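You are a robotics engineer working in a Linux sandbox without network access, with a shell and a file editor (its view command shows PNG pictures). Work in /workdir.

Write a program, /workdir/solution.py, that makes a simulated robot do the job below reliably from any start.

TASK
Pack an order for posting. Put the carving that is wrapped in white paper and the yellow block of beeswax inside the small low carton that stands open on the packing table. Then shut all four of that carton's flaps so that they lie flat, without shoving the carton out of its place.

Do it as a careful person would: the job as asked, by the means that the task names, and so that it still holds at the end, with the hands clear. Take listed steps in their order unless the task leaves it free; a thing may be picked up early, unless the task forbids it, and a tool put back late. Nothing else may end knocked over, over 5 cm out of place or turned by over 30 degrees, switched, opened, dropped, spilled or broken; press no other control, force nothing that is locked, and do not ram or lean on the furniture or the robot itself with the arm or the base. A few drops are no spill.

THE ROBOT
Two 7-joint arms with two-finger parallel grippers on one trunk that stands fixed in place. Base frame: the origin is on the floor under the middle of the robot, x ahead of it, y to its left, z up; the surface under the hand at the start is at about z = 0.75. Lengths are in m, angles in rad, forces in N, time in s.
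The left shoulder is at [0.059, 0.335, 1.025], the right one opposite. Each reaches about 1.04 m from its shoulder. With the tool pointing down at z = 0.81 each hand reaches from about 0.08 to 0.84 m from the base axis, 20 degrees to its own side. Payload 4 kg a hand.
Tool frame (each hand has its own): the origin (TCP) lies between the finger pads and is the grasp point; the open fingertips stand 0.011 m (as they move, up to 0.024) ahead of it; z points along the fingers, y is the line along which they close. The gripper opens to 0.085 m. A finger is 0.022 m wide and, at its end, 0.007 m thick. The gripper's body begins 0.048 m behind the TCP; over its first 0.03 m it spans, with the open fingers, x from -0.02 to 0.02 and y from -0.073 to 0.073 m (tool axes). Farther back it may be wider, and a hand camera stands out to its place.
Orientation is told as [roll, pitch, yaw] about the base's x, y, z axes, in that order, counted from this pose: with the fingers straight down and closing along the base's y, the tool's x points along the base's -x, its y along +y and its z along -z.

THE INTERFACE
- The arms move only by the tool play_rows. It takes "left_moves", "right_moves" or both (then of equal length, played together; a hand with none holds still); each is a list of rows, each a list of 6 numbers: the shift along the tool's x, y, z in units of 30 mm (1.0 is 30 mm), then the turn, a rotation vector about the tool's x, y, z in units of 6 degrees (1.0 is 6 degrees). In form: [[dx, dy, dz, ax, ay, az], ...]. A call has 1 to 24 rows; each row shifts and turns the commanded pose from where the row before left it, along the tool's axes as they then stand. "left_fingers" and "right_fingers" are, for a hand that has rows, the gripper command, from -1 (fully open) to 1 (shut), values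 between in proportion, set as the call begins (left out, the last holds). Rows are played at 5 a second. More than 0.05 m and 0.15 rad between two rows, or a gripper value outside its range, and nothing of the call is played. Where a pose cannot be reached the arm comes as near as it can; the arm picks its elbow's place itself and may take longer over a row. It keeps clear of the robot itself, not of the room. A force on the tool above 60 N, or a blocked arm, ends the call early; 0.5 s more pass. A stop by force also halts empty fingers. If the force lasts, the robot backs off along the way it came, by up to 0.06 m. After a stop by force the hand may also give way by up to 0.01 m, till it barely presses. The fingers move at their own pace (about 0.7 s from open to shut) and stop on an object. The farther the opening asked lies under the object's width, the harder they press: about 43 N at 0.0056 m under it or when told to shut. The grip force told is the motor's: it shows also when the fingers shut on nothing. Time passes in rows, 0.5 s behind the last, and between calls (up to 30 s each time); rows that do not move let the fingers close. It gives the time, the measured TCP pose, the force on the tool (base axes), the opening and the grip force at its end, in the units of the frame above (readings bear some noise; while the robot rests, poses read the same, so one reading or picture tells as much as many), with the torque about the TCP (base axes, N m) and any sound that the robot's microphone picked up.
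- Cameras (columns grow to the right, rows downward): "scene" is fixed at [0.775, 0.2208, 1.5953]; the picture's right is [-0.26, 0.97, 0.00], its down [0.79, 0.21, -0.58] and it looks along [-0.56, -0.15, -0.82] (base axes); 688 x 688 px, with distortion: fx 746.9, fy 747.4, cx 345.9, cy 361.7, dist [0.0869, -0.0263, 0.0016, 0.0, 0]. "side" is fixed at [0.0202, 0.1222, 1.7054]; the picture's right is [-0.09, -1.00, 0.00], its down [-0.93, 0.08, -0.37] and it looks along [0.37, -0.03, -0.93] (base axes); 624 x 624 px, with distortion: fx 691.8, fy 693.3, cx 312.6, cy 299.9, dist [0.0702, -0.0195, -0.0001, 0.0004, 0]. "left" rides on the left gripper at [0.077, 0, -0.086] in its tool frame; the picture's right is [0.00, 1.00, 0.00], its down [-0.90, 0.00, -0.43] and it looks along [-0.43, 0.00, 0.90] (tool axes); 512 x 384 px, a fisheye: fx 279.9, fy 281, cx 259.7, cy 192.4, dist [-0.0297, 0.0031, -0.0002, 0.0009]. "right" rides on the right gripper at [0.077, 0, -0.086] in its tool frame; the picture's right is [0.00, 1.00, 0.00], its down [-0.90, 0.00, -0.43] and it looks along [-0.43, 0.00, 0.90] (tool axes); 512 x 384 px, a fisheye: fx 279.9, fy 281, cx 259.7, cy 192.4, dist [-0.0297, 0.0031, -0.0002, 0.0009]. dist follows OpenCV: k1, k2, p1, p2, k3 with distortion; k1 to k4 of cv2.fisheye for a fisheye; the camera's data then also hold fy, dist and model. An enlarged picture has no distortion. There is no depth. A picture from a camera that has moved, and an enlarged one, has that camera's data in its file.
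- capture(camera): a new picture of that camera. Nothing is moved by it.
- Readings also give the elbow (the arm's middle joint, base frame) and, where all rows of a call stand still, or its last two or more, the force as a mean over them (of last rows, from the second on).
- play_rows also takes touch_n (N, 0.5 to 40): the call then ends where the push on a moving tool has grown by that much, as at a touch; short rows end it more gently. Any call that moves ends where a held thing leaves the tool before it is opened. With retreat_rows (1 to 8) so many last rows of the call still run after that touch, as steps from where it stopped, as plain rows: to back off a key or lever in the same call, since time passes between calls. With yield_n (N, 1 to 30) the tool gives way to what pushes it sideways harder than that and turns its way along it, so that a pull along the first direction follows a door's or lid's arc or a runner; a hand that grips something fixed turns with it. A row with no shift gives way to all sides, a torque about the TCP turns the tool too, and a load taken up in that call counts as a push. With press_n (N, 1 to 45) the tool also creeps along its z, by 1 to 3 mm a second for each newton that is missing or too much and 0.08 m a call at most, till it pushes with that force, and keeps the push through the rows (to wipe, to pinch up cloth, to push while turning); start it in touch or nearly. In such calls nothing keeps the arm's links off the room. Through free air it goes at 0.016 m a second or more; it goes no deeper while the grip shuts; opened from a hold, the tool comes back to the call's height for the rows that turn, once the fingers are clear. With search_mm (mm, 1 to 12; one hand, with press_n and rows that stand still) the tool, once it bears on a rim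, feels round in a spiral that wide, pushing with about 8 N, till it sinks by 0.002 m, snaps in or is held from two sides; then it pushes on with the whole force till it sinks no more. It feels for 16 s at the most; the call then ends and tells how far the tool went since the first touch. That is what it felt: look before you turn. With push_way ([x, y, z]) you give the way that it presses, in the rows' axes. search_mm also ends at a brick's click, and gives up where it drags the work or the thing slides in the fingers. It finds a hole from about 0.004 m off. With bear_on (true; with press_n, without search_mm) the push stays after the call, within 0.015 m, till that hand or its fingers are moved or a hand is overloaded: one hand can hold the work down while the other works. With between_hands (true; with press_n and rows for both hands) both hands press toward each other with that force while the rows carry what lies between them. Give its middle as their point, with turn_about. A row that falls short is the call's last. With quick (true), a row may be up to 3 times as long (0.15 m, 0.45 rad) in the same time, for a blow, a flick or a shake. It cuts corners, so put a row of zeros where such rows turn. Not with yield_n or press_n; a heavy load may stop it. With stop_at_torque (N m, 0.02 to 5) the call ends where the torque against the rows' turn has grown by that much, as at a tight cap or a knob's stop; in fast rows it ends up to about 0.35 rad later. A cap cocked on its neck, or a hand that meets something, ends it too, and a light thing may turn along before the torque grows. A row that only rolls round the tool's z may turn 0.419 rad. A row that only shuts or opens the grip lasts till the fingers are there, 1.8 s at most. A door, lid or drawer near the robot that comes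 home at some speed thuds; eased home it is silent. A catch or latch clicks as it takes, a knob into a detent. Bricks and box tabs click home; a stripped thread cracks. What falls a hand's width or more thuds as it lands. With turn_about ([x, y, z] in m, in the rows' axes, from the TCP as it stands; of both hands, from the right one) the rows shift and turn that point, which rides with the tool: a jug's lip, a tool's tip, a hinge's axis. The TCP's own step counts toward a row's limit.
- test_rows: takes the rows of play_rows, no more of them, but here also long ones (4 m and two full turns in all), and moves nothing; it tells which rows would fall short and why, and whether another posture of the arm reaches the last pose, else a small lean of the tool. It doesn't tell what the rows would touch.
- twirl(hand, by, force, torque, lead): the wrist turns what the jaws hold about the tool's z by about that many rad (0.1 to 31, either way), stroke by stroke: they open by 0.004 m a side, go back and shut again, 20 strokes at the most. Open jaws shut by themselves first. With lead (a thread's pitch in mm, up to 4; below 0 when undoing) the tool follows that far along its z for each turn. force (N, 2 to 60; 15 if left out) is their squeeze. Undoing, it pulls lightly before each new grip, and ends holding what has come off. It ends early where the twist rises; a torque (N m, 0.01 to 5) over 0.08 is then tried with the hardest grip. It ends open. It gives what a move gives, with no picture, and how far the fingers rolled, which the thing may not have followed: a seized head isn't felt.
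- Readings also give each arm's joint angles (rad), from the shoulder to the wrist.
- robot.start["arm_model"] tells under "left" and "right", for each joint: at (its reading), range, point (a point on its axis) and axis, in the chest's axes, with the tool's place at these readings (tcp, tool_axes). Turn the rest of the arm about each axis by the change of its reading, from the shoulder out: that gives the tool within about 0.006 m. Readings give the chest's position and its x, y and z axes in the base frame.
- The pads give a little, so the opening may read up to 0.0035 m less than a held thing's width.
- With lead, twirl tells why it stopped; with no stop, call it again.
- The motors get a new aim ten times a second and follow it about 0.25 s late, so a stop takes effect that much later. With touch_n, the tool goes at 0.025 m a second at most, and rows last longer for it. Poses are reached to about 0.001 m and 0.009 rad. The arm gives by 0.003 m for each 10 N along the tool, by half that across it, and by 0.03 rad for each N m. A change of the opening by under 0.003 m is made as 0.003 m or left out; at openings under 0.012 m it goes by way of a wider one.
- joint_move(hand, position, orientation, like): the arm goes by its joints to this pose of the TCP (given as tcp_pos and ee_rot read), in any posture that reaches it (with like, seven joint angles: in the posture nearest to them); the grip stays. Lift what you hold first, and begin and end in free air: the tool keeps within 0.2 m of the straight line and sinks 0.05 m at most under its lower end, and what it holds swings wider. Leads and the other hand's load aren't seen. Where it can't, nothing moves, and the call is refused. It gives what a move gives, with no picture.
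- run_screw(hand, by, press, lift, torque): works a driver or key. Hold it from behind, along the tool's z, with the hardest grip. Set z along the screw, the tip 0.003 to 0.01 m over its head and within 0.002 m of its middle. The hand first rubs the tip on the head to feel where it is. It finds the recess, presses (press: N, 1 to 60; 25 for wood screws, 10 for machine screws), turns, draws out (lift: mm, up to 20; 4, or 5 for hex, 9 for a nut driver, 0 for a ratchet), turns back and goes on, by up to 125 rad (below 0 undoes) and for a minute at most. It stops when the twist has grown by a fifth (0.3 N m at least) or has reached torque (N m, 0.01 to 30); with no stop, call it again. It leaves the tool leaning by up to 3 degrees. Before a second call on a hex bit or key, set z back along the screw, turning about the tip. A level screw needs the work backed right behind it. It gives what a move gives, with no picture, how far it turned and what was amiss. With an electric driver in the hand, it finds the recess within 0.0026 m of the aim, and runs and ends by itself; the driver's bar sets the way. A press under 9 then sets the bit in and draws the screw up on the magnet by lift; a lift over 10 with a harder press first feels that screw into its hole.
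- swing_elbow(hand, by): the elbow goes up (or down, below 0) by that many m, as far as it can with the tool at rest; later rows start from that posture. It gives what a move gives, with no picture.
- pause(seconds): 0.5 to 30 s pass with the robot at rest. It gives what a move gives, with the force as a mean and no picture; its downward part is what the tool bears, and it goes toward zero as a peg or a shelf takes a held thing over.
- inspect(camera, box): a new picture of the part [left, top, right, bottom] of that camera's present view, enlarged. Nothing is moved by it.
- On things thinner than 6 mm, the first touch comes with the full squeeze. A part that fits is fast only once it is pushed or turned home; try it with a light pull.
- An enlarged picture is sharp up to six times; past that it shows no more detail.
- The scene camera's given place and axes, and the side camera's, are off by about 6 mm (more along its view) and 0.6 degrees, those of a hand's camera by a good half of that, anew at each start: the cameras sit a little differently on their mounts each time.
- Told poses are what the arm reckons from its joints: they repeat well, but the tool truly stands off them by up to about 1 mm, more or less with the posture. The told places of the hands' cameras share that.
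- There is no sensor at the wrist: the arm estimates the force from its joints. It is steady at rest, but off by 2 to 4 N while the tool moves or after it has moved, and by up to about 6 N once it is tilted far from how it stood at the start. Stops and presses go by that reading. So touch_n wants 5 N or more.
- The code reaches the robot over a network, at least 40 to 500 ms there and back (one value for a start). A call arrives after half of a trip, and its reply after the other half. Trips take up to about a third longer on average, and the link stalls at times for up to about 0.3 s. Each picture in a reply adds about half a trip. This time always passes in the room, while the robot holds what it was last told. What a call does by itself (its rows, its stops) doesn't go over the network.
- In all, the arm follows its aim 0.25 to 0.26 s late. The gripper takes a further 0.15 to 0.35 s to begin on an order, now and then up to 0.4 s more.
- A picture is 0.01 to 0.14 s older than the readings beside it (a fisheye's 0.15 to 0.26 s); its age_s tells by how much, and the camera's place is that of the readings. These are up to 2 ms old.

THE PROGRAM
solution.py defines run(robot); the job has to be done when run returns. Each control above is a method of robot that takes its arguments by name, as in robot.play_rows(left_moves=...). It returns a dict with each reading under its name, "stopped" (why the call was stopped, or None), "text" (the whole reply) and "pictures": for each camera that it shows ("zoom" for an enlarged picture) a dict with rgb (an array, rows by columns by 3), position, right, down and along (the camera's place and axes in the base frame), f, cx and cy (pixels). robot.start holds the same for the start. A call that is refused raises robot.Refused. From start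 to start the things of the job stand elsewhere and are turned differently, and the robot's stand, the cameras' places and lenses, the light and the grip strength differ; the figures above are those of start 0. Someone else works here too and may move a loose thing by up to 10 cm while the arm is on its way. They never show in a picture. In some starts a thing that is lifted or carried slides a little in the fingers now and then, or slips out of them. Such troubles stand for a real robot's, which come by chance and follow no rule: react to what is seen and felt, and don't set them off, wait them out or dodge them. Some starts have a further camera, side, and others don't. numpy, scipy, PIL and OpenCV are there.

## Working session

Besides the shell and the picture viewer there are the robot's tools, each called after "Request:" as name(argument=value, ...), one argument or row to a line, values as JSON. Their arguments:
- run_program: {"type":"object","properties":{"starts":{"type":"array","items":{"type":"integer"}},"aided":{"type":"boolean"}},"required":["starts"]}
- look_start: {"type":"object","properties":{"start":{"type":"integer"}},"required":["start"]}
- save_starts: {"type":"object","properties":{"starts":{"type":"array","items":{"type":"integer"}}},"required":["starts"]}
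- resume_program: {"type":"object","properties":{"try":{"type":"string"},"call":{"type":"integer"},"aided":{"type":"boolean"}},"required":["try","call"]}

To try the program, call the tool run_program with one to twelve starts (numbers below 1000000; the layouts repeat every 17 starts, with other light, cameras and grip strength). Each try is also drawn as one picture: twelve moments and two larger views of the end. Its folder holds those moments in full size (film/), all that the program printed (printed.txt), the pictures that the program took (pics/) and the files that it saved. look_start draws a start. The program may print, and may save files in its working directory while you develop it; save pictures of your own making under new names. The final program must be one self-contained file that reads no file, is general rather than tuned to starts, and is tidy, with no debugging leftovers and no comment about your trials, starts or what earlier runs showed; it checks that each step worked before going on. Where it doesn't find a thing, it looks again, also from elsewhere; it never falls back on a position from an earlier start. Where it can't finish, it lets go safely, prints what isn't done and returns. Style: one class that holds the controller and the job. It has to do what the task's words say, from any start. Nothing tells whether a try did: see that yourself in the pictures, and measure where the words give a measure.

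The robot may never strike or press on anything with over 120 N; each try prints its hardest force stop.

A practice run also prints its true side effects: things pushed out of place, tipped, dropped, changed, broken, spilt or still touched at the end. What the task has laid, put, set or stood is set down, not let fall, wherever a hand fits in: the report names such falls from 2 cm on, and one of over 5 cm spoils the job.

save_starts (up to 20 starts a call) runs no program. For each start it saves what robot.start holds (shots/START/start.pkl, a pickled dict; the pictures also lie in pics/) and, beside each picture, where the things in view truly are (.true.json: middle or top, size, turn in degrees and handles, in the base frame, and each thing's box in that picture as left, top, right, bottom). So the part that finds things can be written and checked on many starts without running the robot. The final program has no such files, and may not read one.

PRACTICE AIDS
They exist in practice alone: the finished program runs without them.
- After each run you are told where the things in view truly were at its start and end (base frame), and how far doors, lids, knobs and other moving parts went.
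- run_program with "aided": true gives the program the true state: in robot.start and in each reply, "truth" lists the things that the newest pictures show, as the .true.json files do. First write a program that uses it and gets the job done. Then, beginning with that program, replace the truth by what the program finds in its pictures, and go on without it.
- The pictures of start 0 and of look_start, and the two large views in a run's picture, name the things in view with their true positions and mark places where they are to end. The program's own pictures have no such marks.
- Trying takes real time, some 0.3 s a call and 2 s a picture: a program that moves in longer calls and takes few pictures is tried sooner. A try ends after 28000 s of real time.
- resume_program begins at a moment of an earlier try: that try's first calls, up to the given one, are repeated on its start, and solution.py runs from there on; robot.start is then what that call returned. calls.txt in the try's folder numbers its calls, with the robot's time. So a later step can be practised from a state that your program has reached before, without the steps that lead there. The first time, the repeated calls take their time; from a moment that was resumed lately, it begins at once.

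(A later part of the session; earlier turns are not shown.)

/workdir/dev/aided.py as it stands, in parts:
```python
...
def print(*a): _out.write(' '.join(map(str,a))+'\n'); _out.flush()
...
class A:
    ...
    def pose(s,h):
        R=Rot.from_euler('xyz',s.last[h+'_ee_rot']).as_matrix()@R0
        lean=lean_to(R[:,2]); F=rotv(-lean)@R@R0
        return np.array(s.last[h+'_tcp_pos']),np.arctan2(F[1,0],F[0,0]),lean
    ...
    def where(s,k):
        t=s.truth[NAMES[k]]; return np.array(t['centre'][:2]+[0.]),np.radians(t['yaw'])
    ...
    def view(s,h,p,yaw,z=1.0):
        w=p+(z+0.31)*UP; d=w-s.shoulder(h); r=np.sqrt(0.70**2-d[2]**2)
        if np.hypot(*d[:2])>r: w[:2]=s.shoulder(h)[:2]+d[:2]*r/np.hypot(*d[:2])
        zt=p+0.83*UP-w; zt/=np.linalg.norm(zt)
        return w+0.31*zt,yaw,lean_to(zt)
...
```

```bash
cd /workdir; cat > dev/vis.py <<'E'
import cv2
import numpy as np
from scipy.spatial.transform import Rotation

UP = np.array([0.0, 0.0, 1.0])
HANGING = np.diag([-1.0, 1.0, -1.0])    # tool axes with the fingers straight down
TABLE = 0.75

# Sizes in m. A thing's state is [x, y, z of its underside, yaw, pitch]; the carton's goes on with its flap angles.
SIZE = {'wax': np.array([0.08, 0.05, 0.025]), 'parcel': np.array([0.12, 0.05, 0.032]),
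        'carton': np.array([0.19, 0.10, 0.066])}
ROUNDING = {'wax': 0.003, 'parcel': 0.003, 'carton': 0.0}
CARD = 0.004
FLAP_LENGTH = 0.048
FLAP_OPEN = np.radians(110)
# For each flap, the short ones first: outward direction, hinge's distance from the middle, its height, half its width.
FLAPS = [(0, 0.095, 0.068, 0.045), (np.pi, 0.095, 0.068, 0.045),
         (-np.pi / 2, 0.05, 0.073, 0.093), (np.pi / 2, 0.05, 0.073, 0.093)]


def wrap(angle, period=2 * np.pi):
    return (angle + period / 2) % period - period / 2


def unit(angle):
    return np.array([np.cos(angle), np.sin(angle), 0.0])


def turn(vector):
    return cv2.Rodrigues(np.array(vector, float))[0]


def flat(point):
    return np.array([point[0], point[1], 0.0])


def thing_boxes(kind, state):
    """A thing as a list of boxes: (middle, axes as columns, half sizes)."""
    half = SIZE[kind] / 2
    frame = turn(state[3] * UP) @ turn([0, state[4], 0])
    boxes = [(state[:3] + half[2] * UP, frame, half - ROUNDING[kind])]
    for (side, reach, height, width), angle in zip(FLAPS, state[5:]):
        axes = turn((state[3] + side) * UP) @ turn([0, angle - np.pi, 0])
        hinge = state[:3] + reach * unit(state[3] + side) + height * UP
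        boxes.append((hinge + axes[:, 0] * FLAP_LENGTH / 2, axes, np.array([FLAP_LENGTH / 2, width, CARD / 2])))
    return boxes


def hidden(eye, points, boxes):
    """Which of the sight lines from the eye through the points meet one of the boxes."""
    hit = np.zeros(len(points), bool)
    for middle, axes, half in boxes:
        origin, way = (eye - middle) @ axes, (points - eye) @ axes + 1e-12
        a, b = (-half - origin) / way, (half - origin) / way
        hit |= np.maximum(np.minimum(a, b).max(1), 0) < np.maximum(a, b).min(1)
    return hit


def project(view, points, mount):
    """Pixels of the points; mount is the camera's small shift and turn from its told pose."""
    local = ((points - view['position']) @ view['axes'] - mount[:3]) @ turn(mount[3:])
    xy = local[..., :2] / np.maximum(local[..., 2:], 1e-3)
    r = np.maximum(np.linalg.norm(xy, axis=-1, keepdims=True), 1e-9)
    k = view.get('dist', np.zeros(5))
    if view.get('model') == 'fisheye':
        ray = np.arctan(r)
        xy = xy / r * ray * np.polyval([k[3], k[2], k[1], k[0], 1], ray ** 2)
    else:
        r2, skew = np.minimum(r, 1) ** 2, np.array([k[3], k[2]])
        xy = xy * (np.polyval([k[4], k[1], k[0], 1], r2) + 2 * np.clip(xy, -1, 1) @ skew[:, None]) + r2 * skew
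    return xy * [view['f'], view.get('fy', view['f'])] + [view['cx'], view['cy']]


def sample(image, pixels):
    return cv2.remap(image, pixels.astype(np.float32), None, cv2.INTER_LINEAR, borderMode=cv2.BORDER_REPLICATE)


def in_picture(view, pixels, margin=3):
    return np.all((pixels > margin) & (pixels < np.array(view['rgb'].shape[1::-1]) - margin), axis=-1)


def make_view(picture, blockers):
    """A picture, balanced on the white table, with the cue in which each thing stands out from what is around it."""
    rgb = cv2.GaussianBlur(picture['rgb'].astype(np.float32), (0, 0), 0.8)
    pixels = rgb[::4, ::4].reshape(-1, 3)
    pale = pixels.min(1)
    rgb /= np.maximum(np.median(pixels[pale >= np.percentile(pale, 80)], axis=0), 1)
    red, green, blue = cv2.split(rgb)
    cues = {'wax': (red + green) / 2 - blue, 'parcel': np.log(blue + 0.1),
            'carton': np.clip((red - blue) / (red + blue + 0.08), 0, 0.5)}
    axes = np.array([picture['right'], picture['down'], picture['along']]).T
    return dict(picture, rgb=rgb, cues=cues, axes=axes, blockers=blockers)


def outline(view, kind, state):
    """The thing's outline in a view: for each point its box, its place in that box and the way out of the outline."""
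    boxes, eye, found = thing_boxes(kind, state), np.array(view['position']), []
    for number, (middle, axes, half) in enumerate(boxes):
        local_eye = (eye - middle) @ axes
        for along in range(3):
            across = [(along + 1) % 3, (along + 2) % 3]
            for signs in ((1, 1), (1, -1), (-1, 1), (-1, -1)):
                if np.sum(signs * local_eye[across] > half[across]) == 1 and half[along] > 0.004:
                    places = np.zeros((int(half[along] / 0.002), 3))
                    places[:, along] = np.linspace(0.002 - half[along], half[along] - 0.002, len(places))
                    places[:, across] = signs * half[across]
                    out = np.cross(places[0] - local_eye, np.eye(3)[along])
                    out *= np.sign(out @ places[0]) / np.linalg.norm(out)
                    found += [(number, place + ROUNDING[kind] * out, axes @ out) for place in places]
    numbers, places, outs = map(np.array, zip(*found))
    points = box_points(boxes, numbers, places)
    beyond = points + outs * 3 * np.linalg.norm(points - eye, axis=1, keepdims=True) / view['f']
    keep = ~hidden(eye, beyond, boxes + view['blockers'])
    return numbers[keep], places[keep], outs[keep]


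def box_points(boxes, numbers, places):
    middles, axes, _ = map(np.array, zip(*boxes))
    return middles[numbers] + np.einsum('nij,nj->ni', axes[numbers], places)

STEP={'wax':0.08,'parcel':0.04,'carton':0.08}
def find_edges(view, kind, state, mount, span):
    """Looks for the real edge up to span pixels to both sides of each outline point."""
    numbers, places, outs = outline(view, kind, state)
    points = box_points(thing_boxes(kind, state), numbers, places)
    pixels = project(view, points, mount)
    keep = in_picture(view, pixels)
    if not keep.any():
        return None
    normals = (project(view, points + 1e-4 * outs, mount) - pixels)[keep]
    normals /= np.linalg.norm(normals, axis=1, keepdims=True)
    offsets = np.arange(-span - 2, span + 2.1, 0.5)
    lines = pixels[keep, None] + offsets[:, None] * normals[:, None]
    colour, cue = sample(view['rgb'], lines), sample(view['cues'][kind], lines)
    drop = (cue[:, :-8] - cue[:, 8:]) / STEP[kind]
    sharp = np.linalg.norm(colour[:, 3:-5] - colour[:, 5:-3], axis=2) * np.clip(drop, 0, 1)
    offsets, rows = offsets[4:-4], np.arange(len(lines))
    best = np.argmax(sharp * np.exp(-0.5 * (offsets / span) ** 2), axis=1)
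    weights = sharp ** 2 * (abs(offsets - offsets[best, None]) < 1.6) + 1e-12
    gaps = weights @ offsets / weights.sum(1)
    trust = np.clip(drop[rows, best] - 0.5, 0, 1)
    return dict(numbers=numbers[keep], places=places[keep], normals=normals, gaps=gaps, trust=trust,
                targets=pixels[keep] + gaps[:, None] * normals)


def fit(views, kind, state, spread, mount, mount_spread=0.0, spans=(12, 8, 5, 3, 3)):
    """Moves the state (and the camera's mount) till the outline lies on the pictures' edges.

    spread tells how far each number may be off. Returns state, mount and the share of the outline that was met."""
    guess = np.r_[state, mount]
    scale = np.r_[spread, np.zeros(6) + mount_spread]
    free = np.eye(len(guess))[:, scale > 0] * scale[scale > 0]
    change = np.zeros(free.shape[1])

    def misses(change):
        now = guess + free @ change
        boxes = thing_boxes(kind, now[:-6])
        return np.concatenate([np.sum((project(view, box_points(boxes, e['numbers'], e['places']), now[-6:])
                                       - e['targets']) * e['normals'], axis=1) for view, e in edges])

    for span in spans:
        now = guess + free @ change
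        edges = [(view, e) for view in views if (e := find_edges(view, kind, now[:-6], now[-6:], span))]
        if not edges:
            return state, mount, 0.0
        trust = np.concatenate([e['trust'] for _, e in edges])
        miss = misses(change)
        slopes = np.array([misses(change + step) - miss for step in 0.01 * np.eye(len(change))]).T / 0.01
        step = np.zeros(len(change))
        for width in (span, span / 2, span / 4, span / 4):
            weighted = slopes.T * 0.3 * trust / (1 + ((miss + slopes @ step) / width) ** 2) ** 2
            step = -np.linalg.solve(weighted @ slopes + np.eye(len(change)), weighted @ miss + change)
        change += step
    now = guess + free @ change
    fit.last=(edges,misses(change),trust)
    return now[:-6], now[-6:], np.sum(trust * (abs(misses(change)) < 1.5)) / max(len(trust), 30)


def gripper_boxes(tcp, axes, width):
    """The hand as boxes: its body, and on each side the fingertip and the knuckle."""
    tip = np.interp(width, [0, 0.05, 0.07, 0.085], [0.024, 0.021, 0.016, 0.011])
    spans = [((-0.035, 0.035), (-0.04, 0.04), (-0.14, -0.048))]
    for side in (-1, 1):
        spans += [((-0.013, 0.013), side * (width / 2 + np.array([-0.002, 0.012])), (tip - 0.04, tip + 0.002)),
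                  ((-0.021, 0.021), side * (width / 2 + np.array([-0.004, 0.036])), (-0.1, tip - 0.035))]
    return [(tcp + axes @ np.mean(span, axis=1), axes, np.ptp(span, axis=1) / 2) for span in spans]
E
cat > dev/data.py <<'E'
import pickle,json,glob,sys
sys.path.insert(0,'/workdir/dev')
from vis import *
NAMES={'wax':'beeswax block','parcel':'carving wrapped in paper','carton':'flat table carton'}
def tstate(T,kind):
    t=T[NAMES[kind]]
    s=[t['centre'][0],t['centre'][1],t['foot_top_z'][0],np.radians(t['yaw']),0]
    if kind=='carton': s+=list(np.radians([T.get('flat table carton %s flap'%k,{'now':110})['now'] for k in('second short','first short','front long','back long')]))
    return np.array(s)
def mkview(pic,cam,read):
    bl=[]
    if cam in('left','right'):
        R=Rotation.from_euler('xyz',read[cam+'_ee_rot']).as_matrix()@HANGING
        bl=gripper_boxes(np.array(read[cam+'_tcp_pos']),R,read[cam+'_width'])
    v=make_view(pic,bl); v['cam']=cam; v['raw']=pic['rgb']; return v
def load(run):
    L=pickle.load(open(f'/workdir/runs/{run}/log.pkl','rb'))
    for e in L: e['view']=mkview(e['pic'],e['cam'],e['read'])
    return L
def shot(i):
    s=pickle.load(open(f'/workdir/shots/{i}/start.pkl','rb')); T={}
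    for f in glob.glob(f'/workdir/shots/{i}/pics/*.true.json'):
        for t in json.load(open(f))['things']:
            if 'top' not in t: T[t['name']]=t
    return {c:mkview(p,c,s) for c,p in s['pictures'].items()},T
def draw(view,kind,state,mount=np.zeros(6),scale=2,im=None,span=3,gamma=0.7):
    if im is None: im=cv2.resize(((view['raw'][:,:,::-1]/255.)**gamma*255).astype(np.uint8),None,fx=scale,fy=scale,interpolation=cv2.INTER_CUBIC)
    e=find_edges(view,kind,state,mount,span)
    if e is None: return im
    for t,n,g,w in zip(e['targets'],e['normals'],e['gaps'],e['trust']):
        q=(t-n*g+0.5)*scale-0.5
        cv2.circle(im,(int(q[0]*16),int(q[1]*16)),20,(0,255,0) if w>0.5 and abs(g)<1.5 else (0,0,255),-1,cv2.LINE_AA,4)
    return im
def tile(ims,n,out):
    h=max(i.shape[0] for i in ims); w=max(i.shape[1] for i in ims)
    ims=[np.pad(i,((0,h-i.shape[0]),(0,w-i.shape[1]),(0,0))) for i in ims]
    while len(ims)%n: ims.append(np.zeros_like(ims[0]))
    cv2.imwrite(out,np.vstack([np.hstack(ims[k:k+n]) for k in range(0,len(ims),n)]))
E
cat > /tmp/b.py <<'E'
import sys; sys.path.insert(0,'/workdir/dev')
from data import *
import time
np.set_printoptions(precision=1,suppress=True,linewidth=150)
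ims=[]
MS=np.array([.003]*3+[.005]*3)
for r in ('007_start1','007_start12','007_start13','007_start15'):
    L=load(r)
    for h in('left','right'):
        E=[e for e in L if e['tag']=='calib' and e['cam']==h]
        if not E: continue
        T=tstate(E[0]['truth'],'carton'); t0=time.time()
        s,m,q=fit([e['view'] for e in E],'carton',T+[.004,-.004,0,.04,0,0,0,0,0],[.02,.02,0,.2,0,.05,.05,.05,.05],np.zeros(6),MS)
        print(r,h,(s-T)[:2]*1000,np.degrees(s-T)[[3,5,6,7,8]],m[:3]*1000,np.degrees(m[3:]),round(q,2),'rms',np.sqrt(np.median(fit.last[1]**2)).round(2),round(time.time()-t0,2))
        ims.append(draw(E[0]['view'],'carton',s,m)[:600,150:870])
        for k in('wax','parcel'):
            for e in L:
                if e['cam']==h and e['tag'] in('hover_'+k,'near_'+k,'in_'+k):
                    T=tstate(e['truth'],k)
                    s,_,q=fit([e['view']],k,T+[.002,-.002,0,.04,0],[.02,.02,0,.2,0],m)
                    print('     ',e['tag'],(s-T)[:2]*1000,np.degrees(s-T)[[3]],round(q,2),'gap',np.median(fit.last[1]).round(2))
tile(ims[:6],3,'/workdir/dev/t.png')
E
python /tmp/b.py
```

```text
007_start1 left [0.7 1.1] [-0.1 -1.   3.3  0.3  0. ] [ 2.   2.  -4.3] [-0.1  0.1 -0. ] 0.79 rms 0.23 0.07
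      hover_wax [0.2 0.6] [0.1] 1.0 gap 0.0
      near_wax [0.1 1. ] [0.1] 0.83 gap -0.54
      in_wax [-0.3  2.5] [1.1] 0.66 gap 0.5
007_start1 right [2.  1.1] [0.2 1.  4.4 2.1 1.6] [-0.8 -1.5 -1.3] [-0.2  0.1  0. ] 0.81 rms 0.32 0.07
      hover_parcel [2.1 2.4] [-1.9] 0.72 gap 0.76
      near_parcel [ 2.6 -0.2] [-1.6] 0.66 gap 0.99
      in_parcel [5.3 0.3] [1.] 0.95 gap 0.48
007_start12 right [0.8 3. ] [-0.7  3.9  4.2  2.3  2. ] [ 1.4 -0.3 -0.6] [-0.3  0.1  0. ] 0.89 rms 0.27 0.07
      hover_wax [1.5 2.7] [-0.4] 1.0 gap -0.15
      near_wax [0.4 2.4] [0.1] 0.59 gap -0.98
      in_wax [2.2 4. ] [-0.5] 0.56 gap 0.08
      hover_parcel [1.1 3. ] [-1.7] 0.76 gap 0.89
      near_parcel [0.6 1.4] [0.5] 0.67 gap 0.71
      in_parcel [1.6 1.9] [-0.1] 0.79 gap 0.9
007_start13 left [-0.5 -2.1] [ 0.2  4.  -0.3  0.5  0.7] [-1.1  2.5 -2.7] [-0.2 -0.  -0. ] 0.85 rms 0.15 0.06
      hover_wax [ 0.8 -1.3] [0.4] 1.0 gap -0.22
      near_wax [ 0.3 -1.1] [0.2] 0.6 gap -0.5
      in_wax [-0.1  0.4] [-0.2] 0.75 gap 0.66
007_start13 right [-0.6  1. ] [0.3 3.6 3.9 1.4 1.6] [-0.7 -1.7 -3.1] [-0. -0. -0.] 0.86 rms 0.23 0.07
      hover_parcel [1.2 1.2] [1.7] 0.62 gap 1.03
      near_parcel [1.1 0.4] [-0.] 0.56 gap 0.33
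      in_parcel [0.1 1.1] [0.1] 0.98 gap 0.88
007_start15 left [0.4 1.8] [-0.4 -0.2  3.4  0.4  0.9] [ 1.1 -1.1 -3.4] [0.  0.1 0. ] 0.81 rms 0.4 0.07
      hover_wax [1.7 1.5] [-0.1] 1.0 gap -0.01
      near_wax [1.  1.2] [-0.1] 0.83 gap -0.36
      in_wax [2.  2.1] [-1.3] 0.56 gap 0.97
007_start15 right [1.9 0.4] [-0.2  3.7  3.6  1.4  1.6] [ 1.3 -3.  -1.8] [ 0.  0. -0.] 0.85 rms 0.3 0.06
      hover_parcel [ 3.3 -0.3] [0.9] 0.73 gap 0.92
      near_parcel [ 2.7 -1.3] [1.3] 0.62 gap 0.75
      hover_parcel [ 4.3 -0.8] [-0.6] 0.73 gap 1.25
      near_parcel [ 3.4 -1.5] [1.2] 0.61 gap 0.68
      in_parcel [2.2 1.6] [-0.1] 1.0 gap 0.71
```

View /workdir/dev/t.png

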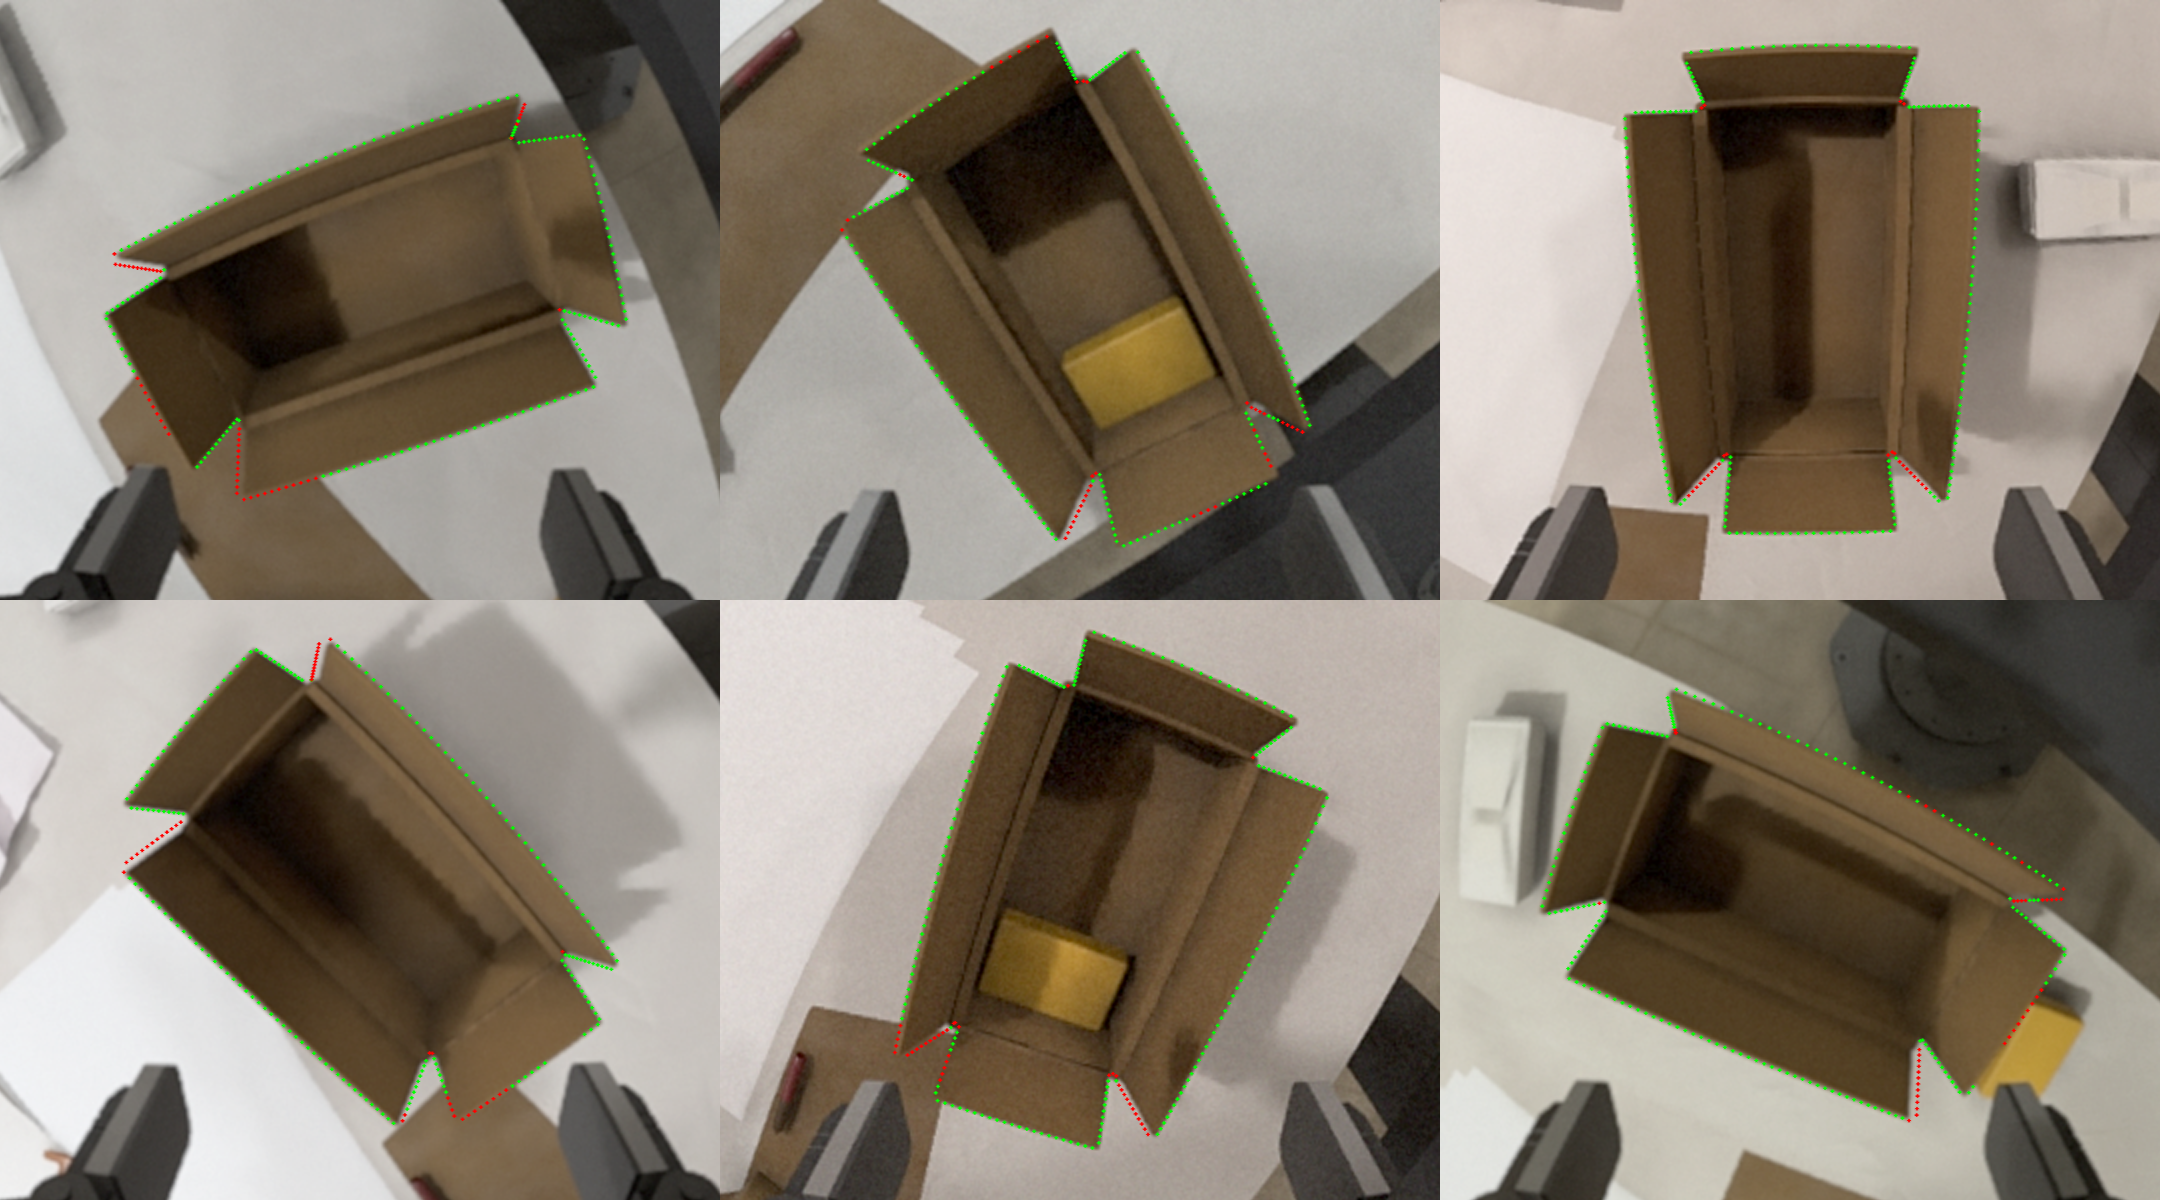

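```bash
cd /workdir; cat > /tmp/c.py <<'E'
import sys; sys.path.insert(0,'/workdir/dev')
from data import *
import vis
from scipy.optimize import least_squares
np.set_printoptions(precision=2,suppress=True,linewidth=150)
MS=np.array([.003]*3+[.005]*3)
sets=[]
for r in ('007_start1','007_start12','007_start13','007_start15'):
    L=load(r)
    for h in('left','right'):
        E=[e for e in L if e['tag']=='calib' and e['cam']==h]
        if E: sets.append(([e['view'] for e in E],tstate(E[0]['truth'],'carton'),L,h))
def setg(g):
    vis.FLAP_LENGTH=g[0]; vis.CARD=g[1]
    vis.FLAPS[:]=[(0,g[2],g[3],g[4]),(np.pi,g[2],g[3],g[4]),(-np.pi/2,g[5],g[6],g[7]),(np.pi/2,g[5],g[6],g[7])]
g0=np.array([.048,.004,.095,.068,.045,.05,.073,.093,0]); g=g0.copy()
gs=np.array([.003,.002,.0005,.0005,.005,.0005,.0005,.005,1])
for it in range(4):
    setg(g); D=[]
    for V,T,L,h in sets:
        s,m,q=fit(V,'carton',T,[.02,.02,0,.2,0,0,0,0,0],np.zeros(6),MS)
        E=[]
        for v in V:
            e=find_edges(v,'carton',s,m,4); H=np.array([b[2] for b in thing_boxes('carton',s)]); e['rel']=e['places']/H[e['numbers']]; E.append((v,e))
        D.append((s,m,E,q))
    print([round(d[3],2) for d in D])
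    def res(x):
        gg=g0+x[:9]*gs; setg(gg); R=[x[:9]]
        for i,(s,m,E,q) in enumerate(D):
            y=x[9+9*i:18+9*i]; s2=s.copy(); s2[[0,1,3]]+=y[:3]*.01; m2=m+y[3:]*MS; R.append(m2/MS)
            B=thing_boxes('carton',s2); H=np.array([b[2] for b in B])
            for v,e in E:
                r=(np.sum((project(v,box_points(B,e['numbers'],e['rel']*H[e['numbers']]),m2)-e['targets'])*e['normals'],1)+gg[8])*e['trust']
                R.append(np.sign(r)*np.sqrt(np.log1p(r*r)))
        return np.concatenate(R)
    o=least_squares(res,np.r_[(g-g0)/gs,np.zeros(9*len(D))]); g=g0+o.x[:9]*gs
    print(g[:8]*1000,g[8],np.sqrt(np.mean(o.fun**2)))
for i,((s,m,E,q),S) in enumerate(zip(D,sets)):
    y=o.x[9+9*i:18+9*i]; print((s[:2]+y[:2]*.01-S[1][:2])*1000,(m+y[3:]*MS)*1000)
E
python /tmp/c.py
```

```text
[np.float32(0.75), np.float32(0.75), np.float32(0.76), np.float32(0.75), np.float32(0.75), np.float32(0.72), np.float32(0.75)]
[46.42  3.16 95.71 67.9  45.12 50.71 72.9  90.4 ] -0.38220054767367995 0.3314185422582347
[np.float32(0.93), np.float32(0.91), np.float32(0.99), np.float32(0.97), np.float32(0.97), np.float32(0.9), np.float32(0.96)]
[47.52  3.31 95.39 67.86 45.12 50.35 72.84 90.22] -0.3969887894334068 0.3199193872436026
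[np.float32(0.93), np.float32(0.9), np.float32(0.99), np.float32(0.97), np.float32(0.96), np.float32(0.91), np.float32(0.94)]
[47.62  3.26 95.33 67.89 45.09 50.3  72.85 90.2 ] -0.36340710457561276 0.33149571332364924
[np.float32(0.93), np.float32(0.91), np.float32(0.99), np.float32(0.97), np.float32(0.96), np.float32(0.9), np.float32(0.95)]
[47.61  3.26 95.33 67.9  45.08 50.31 72.84 90.21] -0.3619356412712636 0.3325780537306483
[-0.65  1.34] [ 2.21  1.21 -1.82 -2.93 -0.08 -0.56]
[1.85 0.95] [-0.97 -2.41  4.95 -5.96  3.1   1.7 ]
[0.7  2.93] [ 1.22 -1.78  6.15 -8.91  1.95  0.57]
[-0.44 -0.62] [-0.52  2.49  1.02 -0.84 -1.6  -1.45]
[-0.59  0.9 ] [-1.23 -0.8   2.92  3.92  0.31  0.41]
[0.4  0.43] [ 1.28 -1.45  0.01  1.42  0.79  0.11]
[1.86 0.39] [ 0.27 -3.03  3.96  1.36  3.11  1.41]
```

```bash
cd /workdir; sed -i 's/0.073, 0.093)/0.073, 0.09)/g' dev/vis.py; cat > /tmp/d.py <<'E'
import sys; sys.path.insert(0,'/workdir/dev')
from data import *
import vis
from scipy.optimize import least_squares
np.set_printoptions(precision=2,suppress=True,linewidth=150)
MS=np.array([.003]*3+[.005]*3)
items={'wax':[],'parcel':[]}
for r in ('007_start1','007_start12','007_start13','007_start15'):
    L=load(r)
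    for h in('left','right'):
        E=[e for e in L if e['tag']=='calib' and e['cam']==h]
        if not E: continue
        T=tstate(E[0]['truth'],'carton')
        s,m,q=fit([e['view'] for e in E],'carton',T,[.02,.02,0,.2,0,0,0,0,0],np.zeros(6),MS)
        for k in items:
            for e in L:
                if e['cam']==h and e['tag'] in('hover_'+k,'near_'+k): items[k].append((e['view'],tstate(e['truth'],k),m))
ims=[]
for k in items:
    g0=np.r_[SIZE[k],ROUNDING[k]]; g=g0.copy(); gs=np.array([.002,.002,.002,.002])
    for it in range(4):
        SIZE[k]=g[:3]; ROUNDING[k]=g[3]; D=[]
        for v,T,m in items[k]:
            s,_,q=fit([v],k,T,[.02,.02,0,.2,0],m)
            e=find_edges(v,k,s,m,4); H=SIZE[k]/2-ROUNDING[k]
            core=np.clip(e['places'],-H,H); 
            # recover core point and outward direction
            n,pl,outs=outline(v,k,s); keep=in_picture(v,project(v,box_points(thing_boxes(k,s),n,pl),m)); o=(outs@thing_boxes(k,s)[0][1])[keep]
            e['o']=o; e['rel']=(e['places']-ROUNDING[k]*o)/H; D.append((v,s,m,e,q,T))
        print([round(float(d[4]),2) for d in D])
        def res(x):
            gg=g0+x[:4]*gs; SIZE[k]=gg[:3]; ROUNDING[k]=gg[3]; R=[x[:4]]
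            for i,(v,s,m,e,q,T) in enumerate(D):
                s2=s.copy(); s2[[0,1,3]]+=x[4+3*i:7+3*i]*.01
                B=thing_boxes(k,s2)
                r=(np.sum((project(v,box_points(B,e['numbers'],e['rel']*B[0][2]+gg[3]*e['o']),m)-e['targets'])*e['normals'],1))*e['trust']
                R.append(np.sign(r)*np.sqrt(np.log1p(r*r)))
            return np.concatenate(R)
        o=least_squares(res,np.r_[(g-g0)/gs,np.zeros(3*len(D))]); g=g0+o.x[:4]*gs
        print(k,g*1000,np.sqrt(np.mean(o.fun**2)))
    for v,s,m,e,q,T in D: print('  ',(s-T)[:2]*1000,np.degrees(s-T)[3].round(1),q.round(2))
    if k=='parcel':
        for v,s,m,e,q,T in D[:8]: ims.append(draw(v,k,s,m,scale=3,gamma=1)[200:920,560:1000])
tile(ims,4,'/workdir/dev/t.png')
E
python /tmp/d.py
```

```text
[1.0, 0.92, 1.0, 0.98, 1.0, 0.92, 1.0, 1.0]
wax [78.85 49.36 26.48  1.68] 0.28446865361005913
[1.0, 1.0, 1.0, 0.99, 1.0, 0.96, 0.99, 1.0]
wax [78.81 49.34 26.66  1.77] 0.28711156507701974
[1.0, 1.0, 1.0, 0.99, 1.0, 0.96, 0.99, 1.0]
wax [78.8  49.32 26.64  1.7 ] 0.29023568922309
[1.0, 1.0, 1.0, 0.99, 1.0, 0.96, 0.99, 1.0]
wax [78.77 49.31 26.69  1.72] 0.29044669351880964
   [0.55 0.58] 0.1 1.0
   [0.32 1.11] 0.1 1.0
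   [0.52 2.42] -0.2 1.0
   [-0.37  1.49] -0.1 0.99
   [ 0.5  -1.46] 0.3 1.0
   [ 0.01 -0.81] 0.2 0.96
   [1.82 1.34] -0.0 0.99
   [1.16 0.96] 0.0 1.0
[0.5, 0.5, 0.53, 0.44, 0.5, 0.49, 0.5, 0.43, 0.53, 0.43]
parcel [116.32  47.38  32.73   3.35] 0.41551306080877426
[0.98, 0.83, 0.94, 0.76, 1.0, 0.81, 1.0, 0.9, 1.0, 0.88]
parcel [117.39  47.58  30.79   3.65] 0.3775600721864469
[0.98, 0.96, 0.96, 0.82, 1.0, 0.85, 1.0, 0.92, 1.0, 0.89]
parcel [117.44  47.59  30.8    3.73] 0.3700394426081129
[0.98, 0.95, 0.96, 0.82, 1.0, 0.85, 1.0, 0.92, 1.0, 0.89]
parcel [117.44  47.59  30.81   3.73] 0.37110477957114646
   [2.31 1.08] -0.3 0.98
   [ 3.1  -0.49] -0.4 0.95
   [1.57 2.53] -0.7 0.96
   [0.46 1.49] -0.6 0.82
   [0.47 0.71] -0.2 1.0
   [-0.31  0.79] -0.1 0.85
   [ 2.65 -0.45] -0.2 1.0
   [ 2.21 -0.68] -0.1 0.92
   [ 3.36 -0.3 ] -0.3 1.0
   [ 2.85 -0.89] -0.1 0.89
```

View /workdir/dev/t.png

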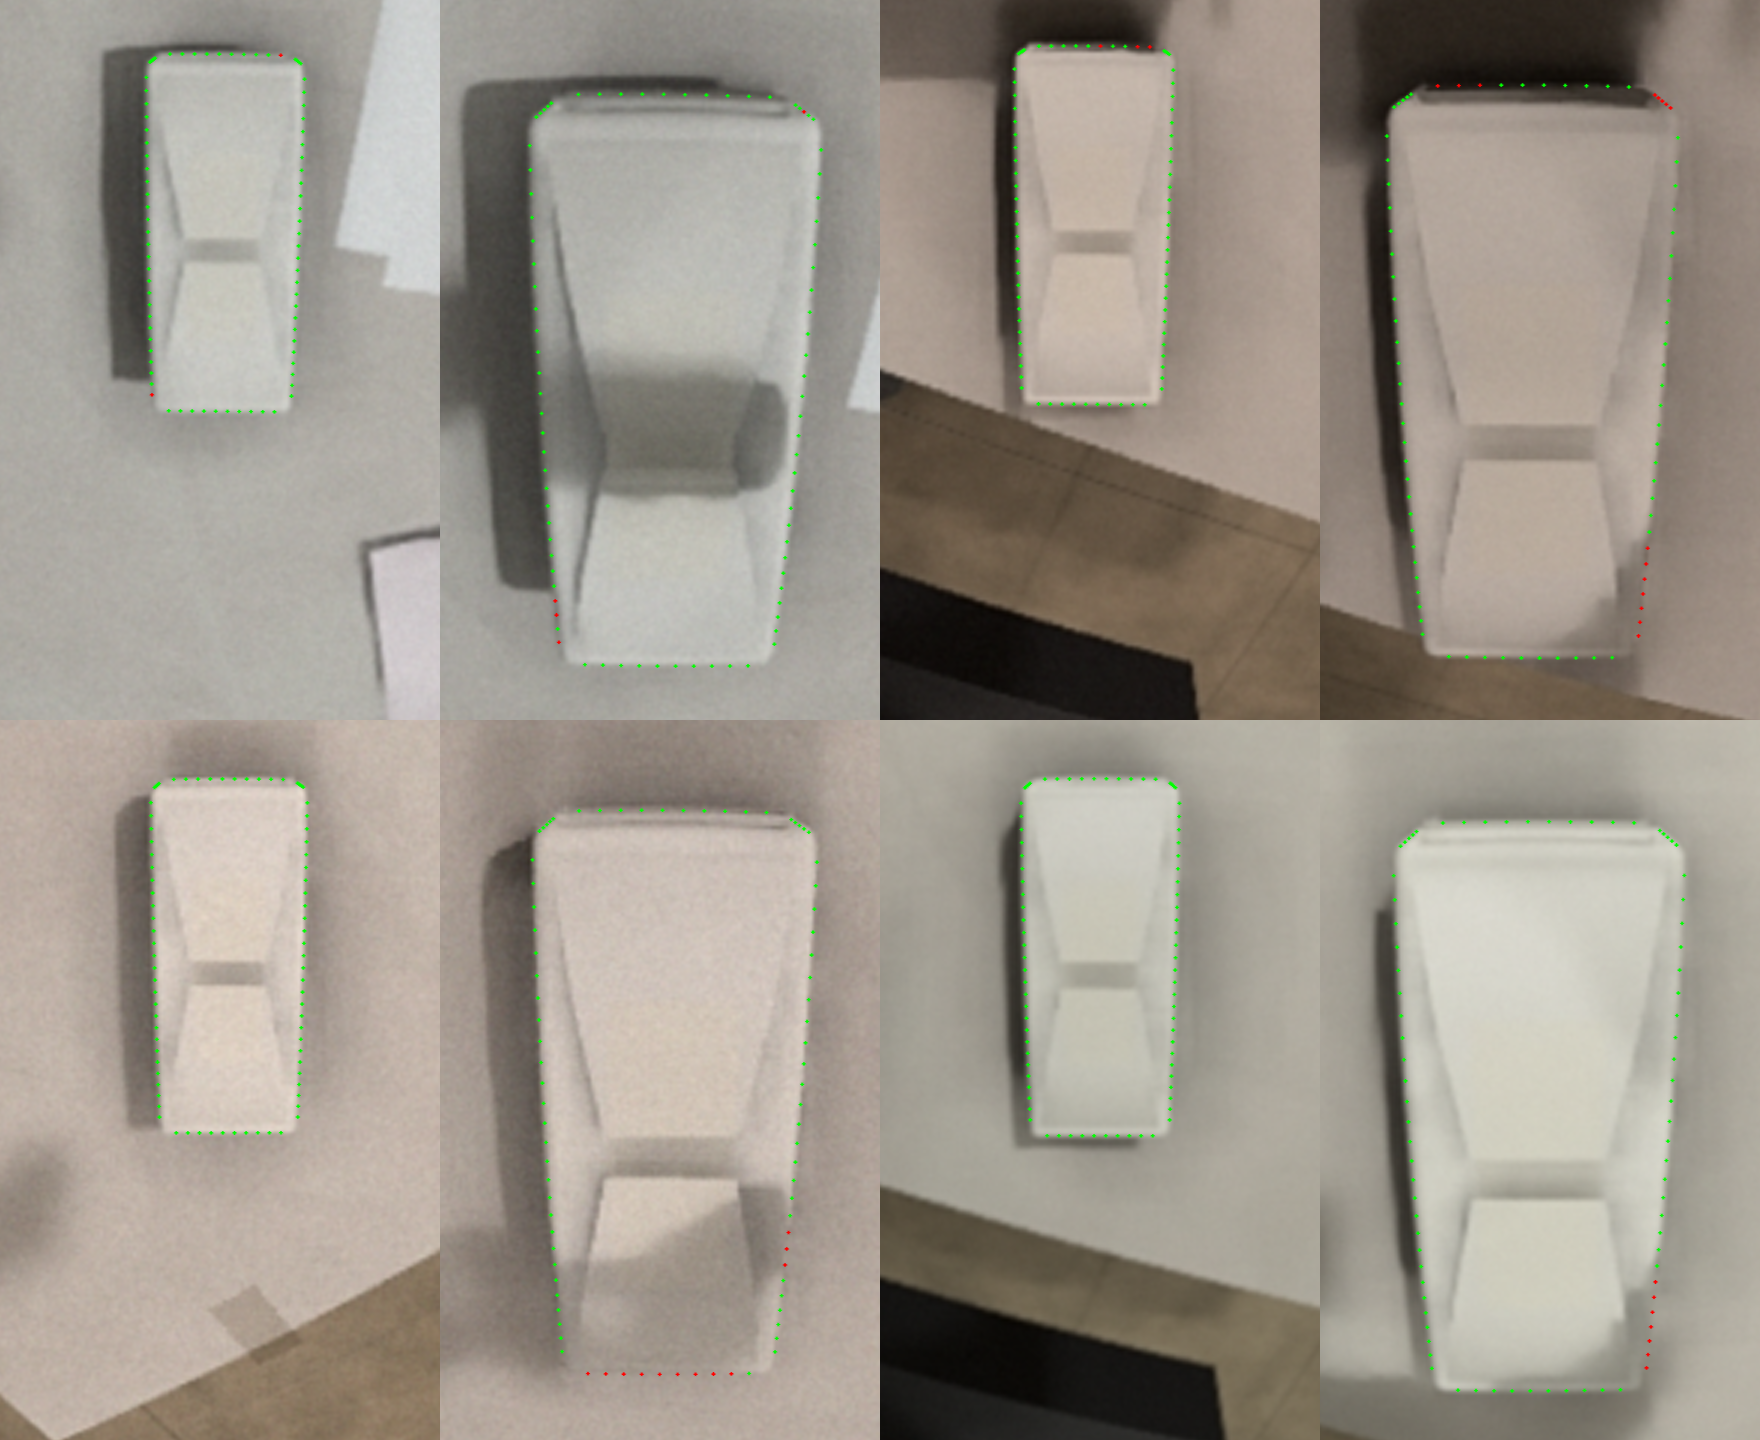

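```bash
cd /workdir; python - <<'E'
s=open('dev/vis.py').read()
s=s.replace("'wax': np.array([0.08, 0.05, 0.025]), 'parcel': np.array([0.12, 0.05, 0.032])","'wax': np.array([0.0795, 0.05, 0.026]), 'parcel': np.array([0.1175, 0.0475, 0.031])")
s+='''

CELL = 0.004
GRID = np.stack(np.meshgrid(np.arange(0.14, 0.84, CELL), np.arange(-0.72, 0.72, CELL), [0.0], indexing='ij'), -1)[:, :, 0]
YAWS = np.radians(np.arange(0, 180, 10))
#            half length, half width, height, edge blur, full contrast
SIGN = {'wax': (0.04, 0.025, 0.018, 0.006, 0.4), 'parcel': (0.058, 0.0235, 0.029, 0.004, 0.1),
        'carton': (0.111, 0.066, 0.10, 0.010, 0.25)}


def rectangle_scores(view, kind, mount, base=TABLE):
    """For each yaw and each cell of the table: how well the thing's four sides show there."""
    length, width, height, blur, contrast = SIGN[kind]
    points = GRID + (base + height) * UP
    pixels = project(view, points, mount)
    seen = in_picture(view, pixels) & ~hidden(view['position'], points.reshape(-1, 3), view['blockers']).reshape(GRID.shape[:2])
    top, seen = sample(view['cues'][kind], pixels), seen.astype(np.float32)
    cells = np.ceil((np.hypot(length, width) + 2 * blur) / CELL)
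    x, y = np.mgrid[-cells:cells + 1, -cells:cells + 1] * CELL
    scores = np.zeros((len(YAWS),) + top.shape, np.float32)
    for score, yaw in zip(scores, YAWS):
        for side in range(4):
            (c, s, _), (depth, span) = unit(yaw + side * np.pi / 2), np.roll([length, width], side)
            out, along = (c * x + s * y - depth) / blur, (c * y - s * x) / span
            kernel = -out * np.exp(-out ** 2 / 2 - along ** 8)
            kernel = np.where(kernel > 0, kernel / kernel[kernel > 0].sum(), -kernel / kernel[kernel < 0].sum())
            whole = cv2.filter2D(seen, -1, abs(kernel) / 2) > 0.9
            score += np.tanh(cv2.filter2D(top, -1, kernel) / contrast) * whole / 4
    return scores


def candidates(views, kind, mounts, count=4):
    total = 0
    for view, mount in zip(views, mounts):
        scores = np.maximum(rectangle_scores(view, kind, mount), 0) ** 2
        if len(views) > 1:
            scores = np.array([cv2.GaussianBlur(cv2.dilate(s, np.ones((5, 5))), (0, 0), 1) for s in scores])
        total = total + scores
    found = []
    for _ in range(count):
        k, i, j = np.unravel_index(np.argmax(total), total.shape)
        found.append((float(total[k, i, j]), np.r_[GRID[i, j, :2], TABLE, YAWS[k], 0, [FLAP_OPEN] * 4 * (kind == 'carton')]))
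        total[:, np.linalg.norm(GRID - GRID[i, j], axis=-1) < 0.04] = 0
    return found
'''
open('dev/vis.py','w').write(s)
E
cat > /tmp/e.py <<'E'
import sys; sys.path.insert(0,'/workdir/dev')
from data import *
import time
Z=np.zeros(6)
for i in range(17):
    V,T=shot(i); line=f'{i:2d} {len(V)}'; t0=time.time()
    for k in('carton','wax','parcel'):
        t=tstate(T,k); C=candidates(list(V.values()),k,[Z]*4)
        d=[np.linalg.norm(c[:2]-t[:2]) for _,c in C]; j=int(np.argmin(d))
        line+=f' | {k[0]} rank{j} d{d[j]*1000:3.0f} a{np.degrees(wrap(C[j][1][3]-t[3],np.pi)):3.0f} {C[j][0]:.2f} vs {max(c[0] for c,dd in zip(C,d) if dd>0.03):.2f}'
    print(line,round(time.time()-t0,1))
E
python /tmp/e.py
```

```text
 0 4 | c rank0 d  7 a-17 0.98 vs 0.54 | w rank0 d  6 a  2 1.86 vs 0.27 | p rank0 d  3 a  2 2.91 vs 2.36 6.0
 1 4 | c rank0 d 10 a  3 0.65 vs 0.42 | w rank0 d  7 a  4 1.58 vs 0.32 | p rank0 d  6 a -2 2.33 vs 1.90 5.9
 2 4 | c rank0 d  6 a  2 1.19 vs 0.75 | w rank0 d  2 a  2 1.64 vs 0.30 | p rank0 d  1 a  1 3.32 vs 1.81 6.1
 3 4 | c rank0 d  4 a -4 1.34 vs 0.72 | w rank0 d  3 a  4 1.89 vs 0.28 | p rank0 d  3 a  4 2.51 vs 2.36 6.3
 4 4 | c rank0 d  6 a -8 1.03 vs 0.53 | w rank0 d  4 a  4 1.41 vs 0.35 | p rank1 d  4 a -1 2.36 vs 2.76 5.9
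 5 4 | c rank0 d  4 a  4 1.09 vs 0.45 | w rank0 d  4 a -2 1.97 vs 0.30 | p rank1 d425 a-33 2.72 vs 2.98 5.9
 6 4 | c rank0 d 10 a -7 1.46 vs 0.67 | w rank0 d  9 a -5 1.74 vs 0.34 | p rank0 d  6 a -4 2.67 vs 2.61 6.0
 7 4 | c rank0 d  5 a-13 1.07 vs 0.54 | w rank0 d  3 a -3 2.00 vs 0.37 | p rank1 d376 a-48 2.76 vs 2.80 6.0
 8 4 | c rank0 d  7 a -1 1.66 vs 0.70 | w rank0 d  4 a -3 1.64 vs 0.40 | p rank0 d  5 a  0 2.72 vs 1.94 5.8
 9 4 | c rank0 d  6 a  4 0.96 vs 0.63 | w rank0 d  5 a -4 1.68 vs 0.31 | p rank0 d  5 a  3 2.49 vs 2.05 5.7
10 4 | c rank0 d  4 a 10 1.47 vs 0.65 | w rank0 d  3 a -3 1.58 vs 0.24 | p rank0 d  5 a -3 2.88 vs 2.05 6.0
11 4 | c rank0 d  8 a 12 0.97 vs 0.46 | w rank0 d  7 a -5 1.64 vs 0.24 | p rank0 d  4 a -1 2.15 vs 2.07 5.8
12 4 | c rank0 d 13 a -5 1.04 vs 0.44 | w rank0 d  2 a  5 1.70 vs 0.27 | p rank0 d  4 a -2 3.19 vs 2.28 5.7
13 4 | c rank0 d  8 a  0 1.09 vs 0.63 | w rank0 d  4 a  1 0.85 vs 0.17 | p rank0 d  4 a  4 2.28 vs 1.95 5.4
14 4 | c rank0 d  6 a -4 1.10 vs 0.63 | w rank0 d  4 a  4 1.64 vs 0.32 | p rank0 d  1 a -3 2.70 vs 1.95 5.7
15 4 | c rank0 d  2 a -5 0.95 vs 0.45 | w rank0 d  3 a -1 1.41 vs 0.31 | p rank0 d  3 a  1 3.52 vs 2.32 6.0
16 4 | c rank0 d  6 a -2 1.06 vs 0.69 | w rank0 d  1 a -3 1.87 vs 0.31 | p rank0 d  4 a  2 2.75 vs 2.06 5.9
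```

```bash
cd /workdir; cat > /tmp/e.py <<'E'
import sys; sys.path.insert(0,'/workdir/dev')
from data import *
Z=np.zeros(6); ims=[]
for i in (3,4,5,6,7,11):
    V,T=shot(i); k='parcel'
    t=tstate(T,k); C=candidates(list(V.values()),k,[Z]*4)
    print(i,t[:2],[(round(s,2),np.round(c[:2],2).tolist()) for s,c in C])
    for c,v in V.items():
        px=project(v,GRID+0.779*UP,Z); im=sample(v['raw'][:,:,::-1].copy(),px); im[~in_picture(v,px)]=0
        im=cv2.resize(im,None,fx=1.35,fy=1.35)
        for n,(s,p) in enumerate(C):
            q=(p[1]+0.72)/CELL*1.35,(p[0]-0.14)/CELL*1.35; cv2.putText(im,str(n),(int(q[0])-4,int(q[1])+4),0,0.5,(0,0,255),1)
        ims.append(im)
tile(ims,4,'dev/t.png')
E
python /tmp/e.py
```

```text
3 [ 0.366 -0.318] [(2.51, [0.37, -0.32]), (2.36, [0.51, 0.06]), (2.18, [0.31, 0.03]), (2.03, [0.36, -0.22])]
4 [ 0.447 -0.455] [(2.76, [0.49, 0.13]), (2.36, [0.44, -0.45]), (2.15, [0.3, 0.13]), (2.1, [0.52, 0.1])]
5 [ 0.45  -0.268] [(2.98, [0.46, 0.36]), (2.72, [0.51, 0.15]), (2.59, [0.52, 0.2]), (2.38, [0.49, 0.3])]
6 [ 0.452 -0.187] [(2.67, [0.45, -0.19]), (2.61, [0.51, 0.11]), (2.45, [0.49, 0.17]), (2.07, [0.52, 0.06])]
7 [ 0.444 -0.294] [(2.8, [0.49, 0.18]), (2.76, [0.51, 0.08]), (2.74, [0.49, 0.24]), (2.44, [0.49, 0.28])]
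11 [ 0.546 -0.357] [(2.15, [0.54, -0.36]), (2.07, [0.3, -0.06]), (1.94, [0.47, -0.13]), (1.94, [0.3, 0.01])]
```

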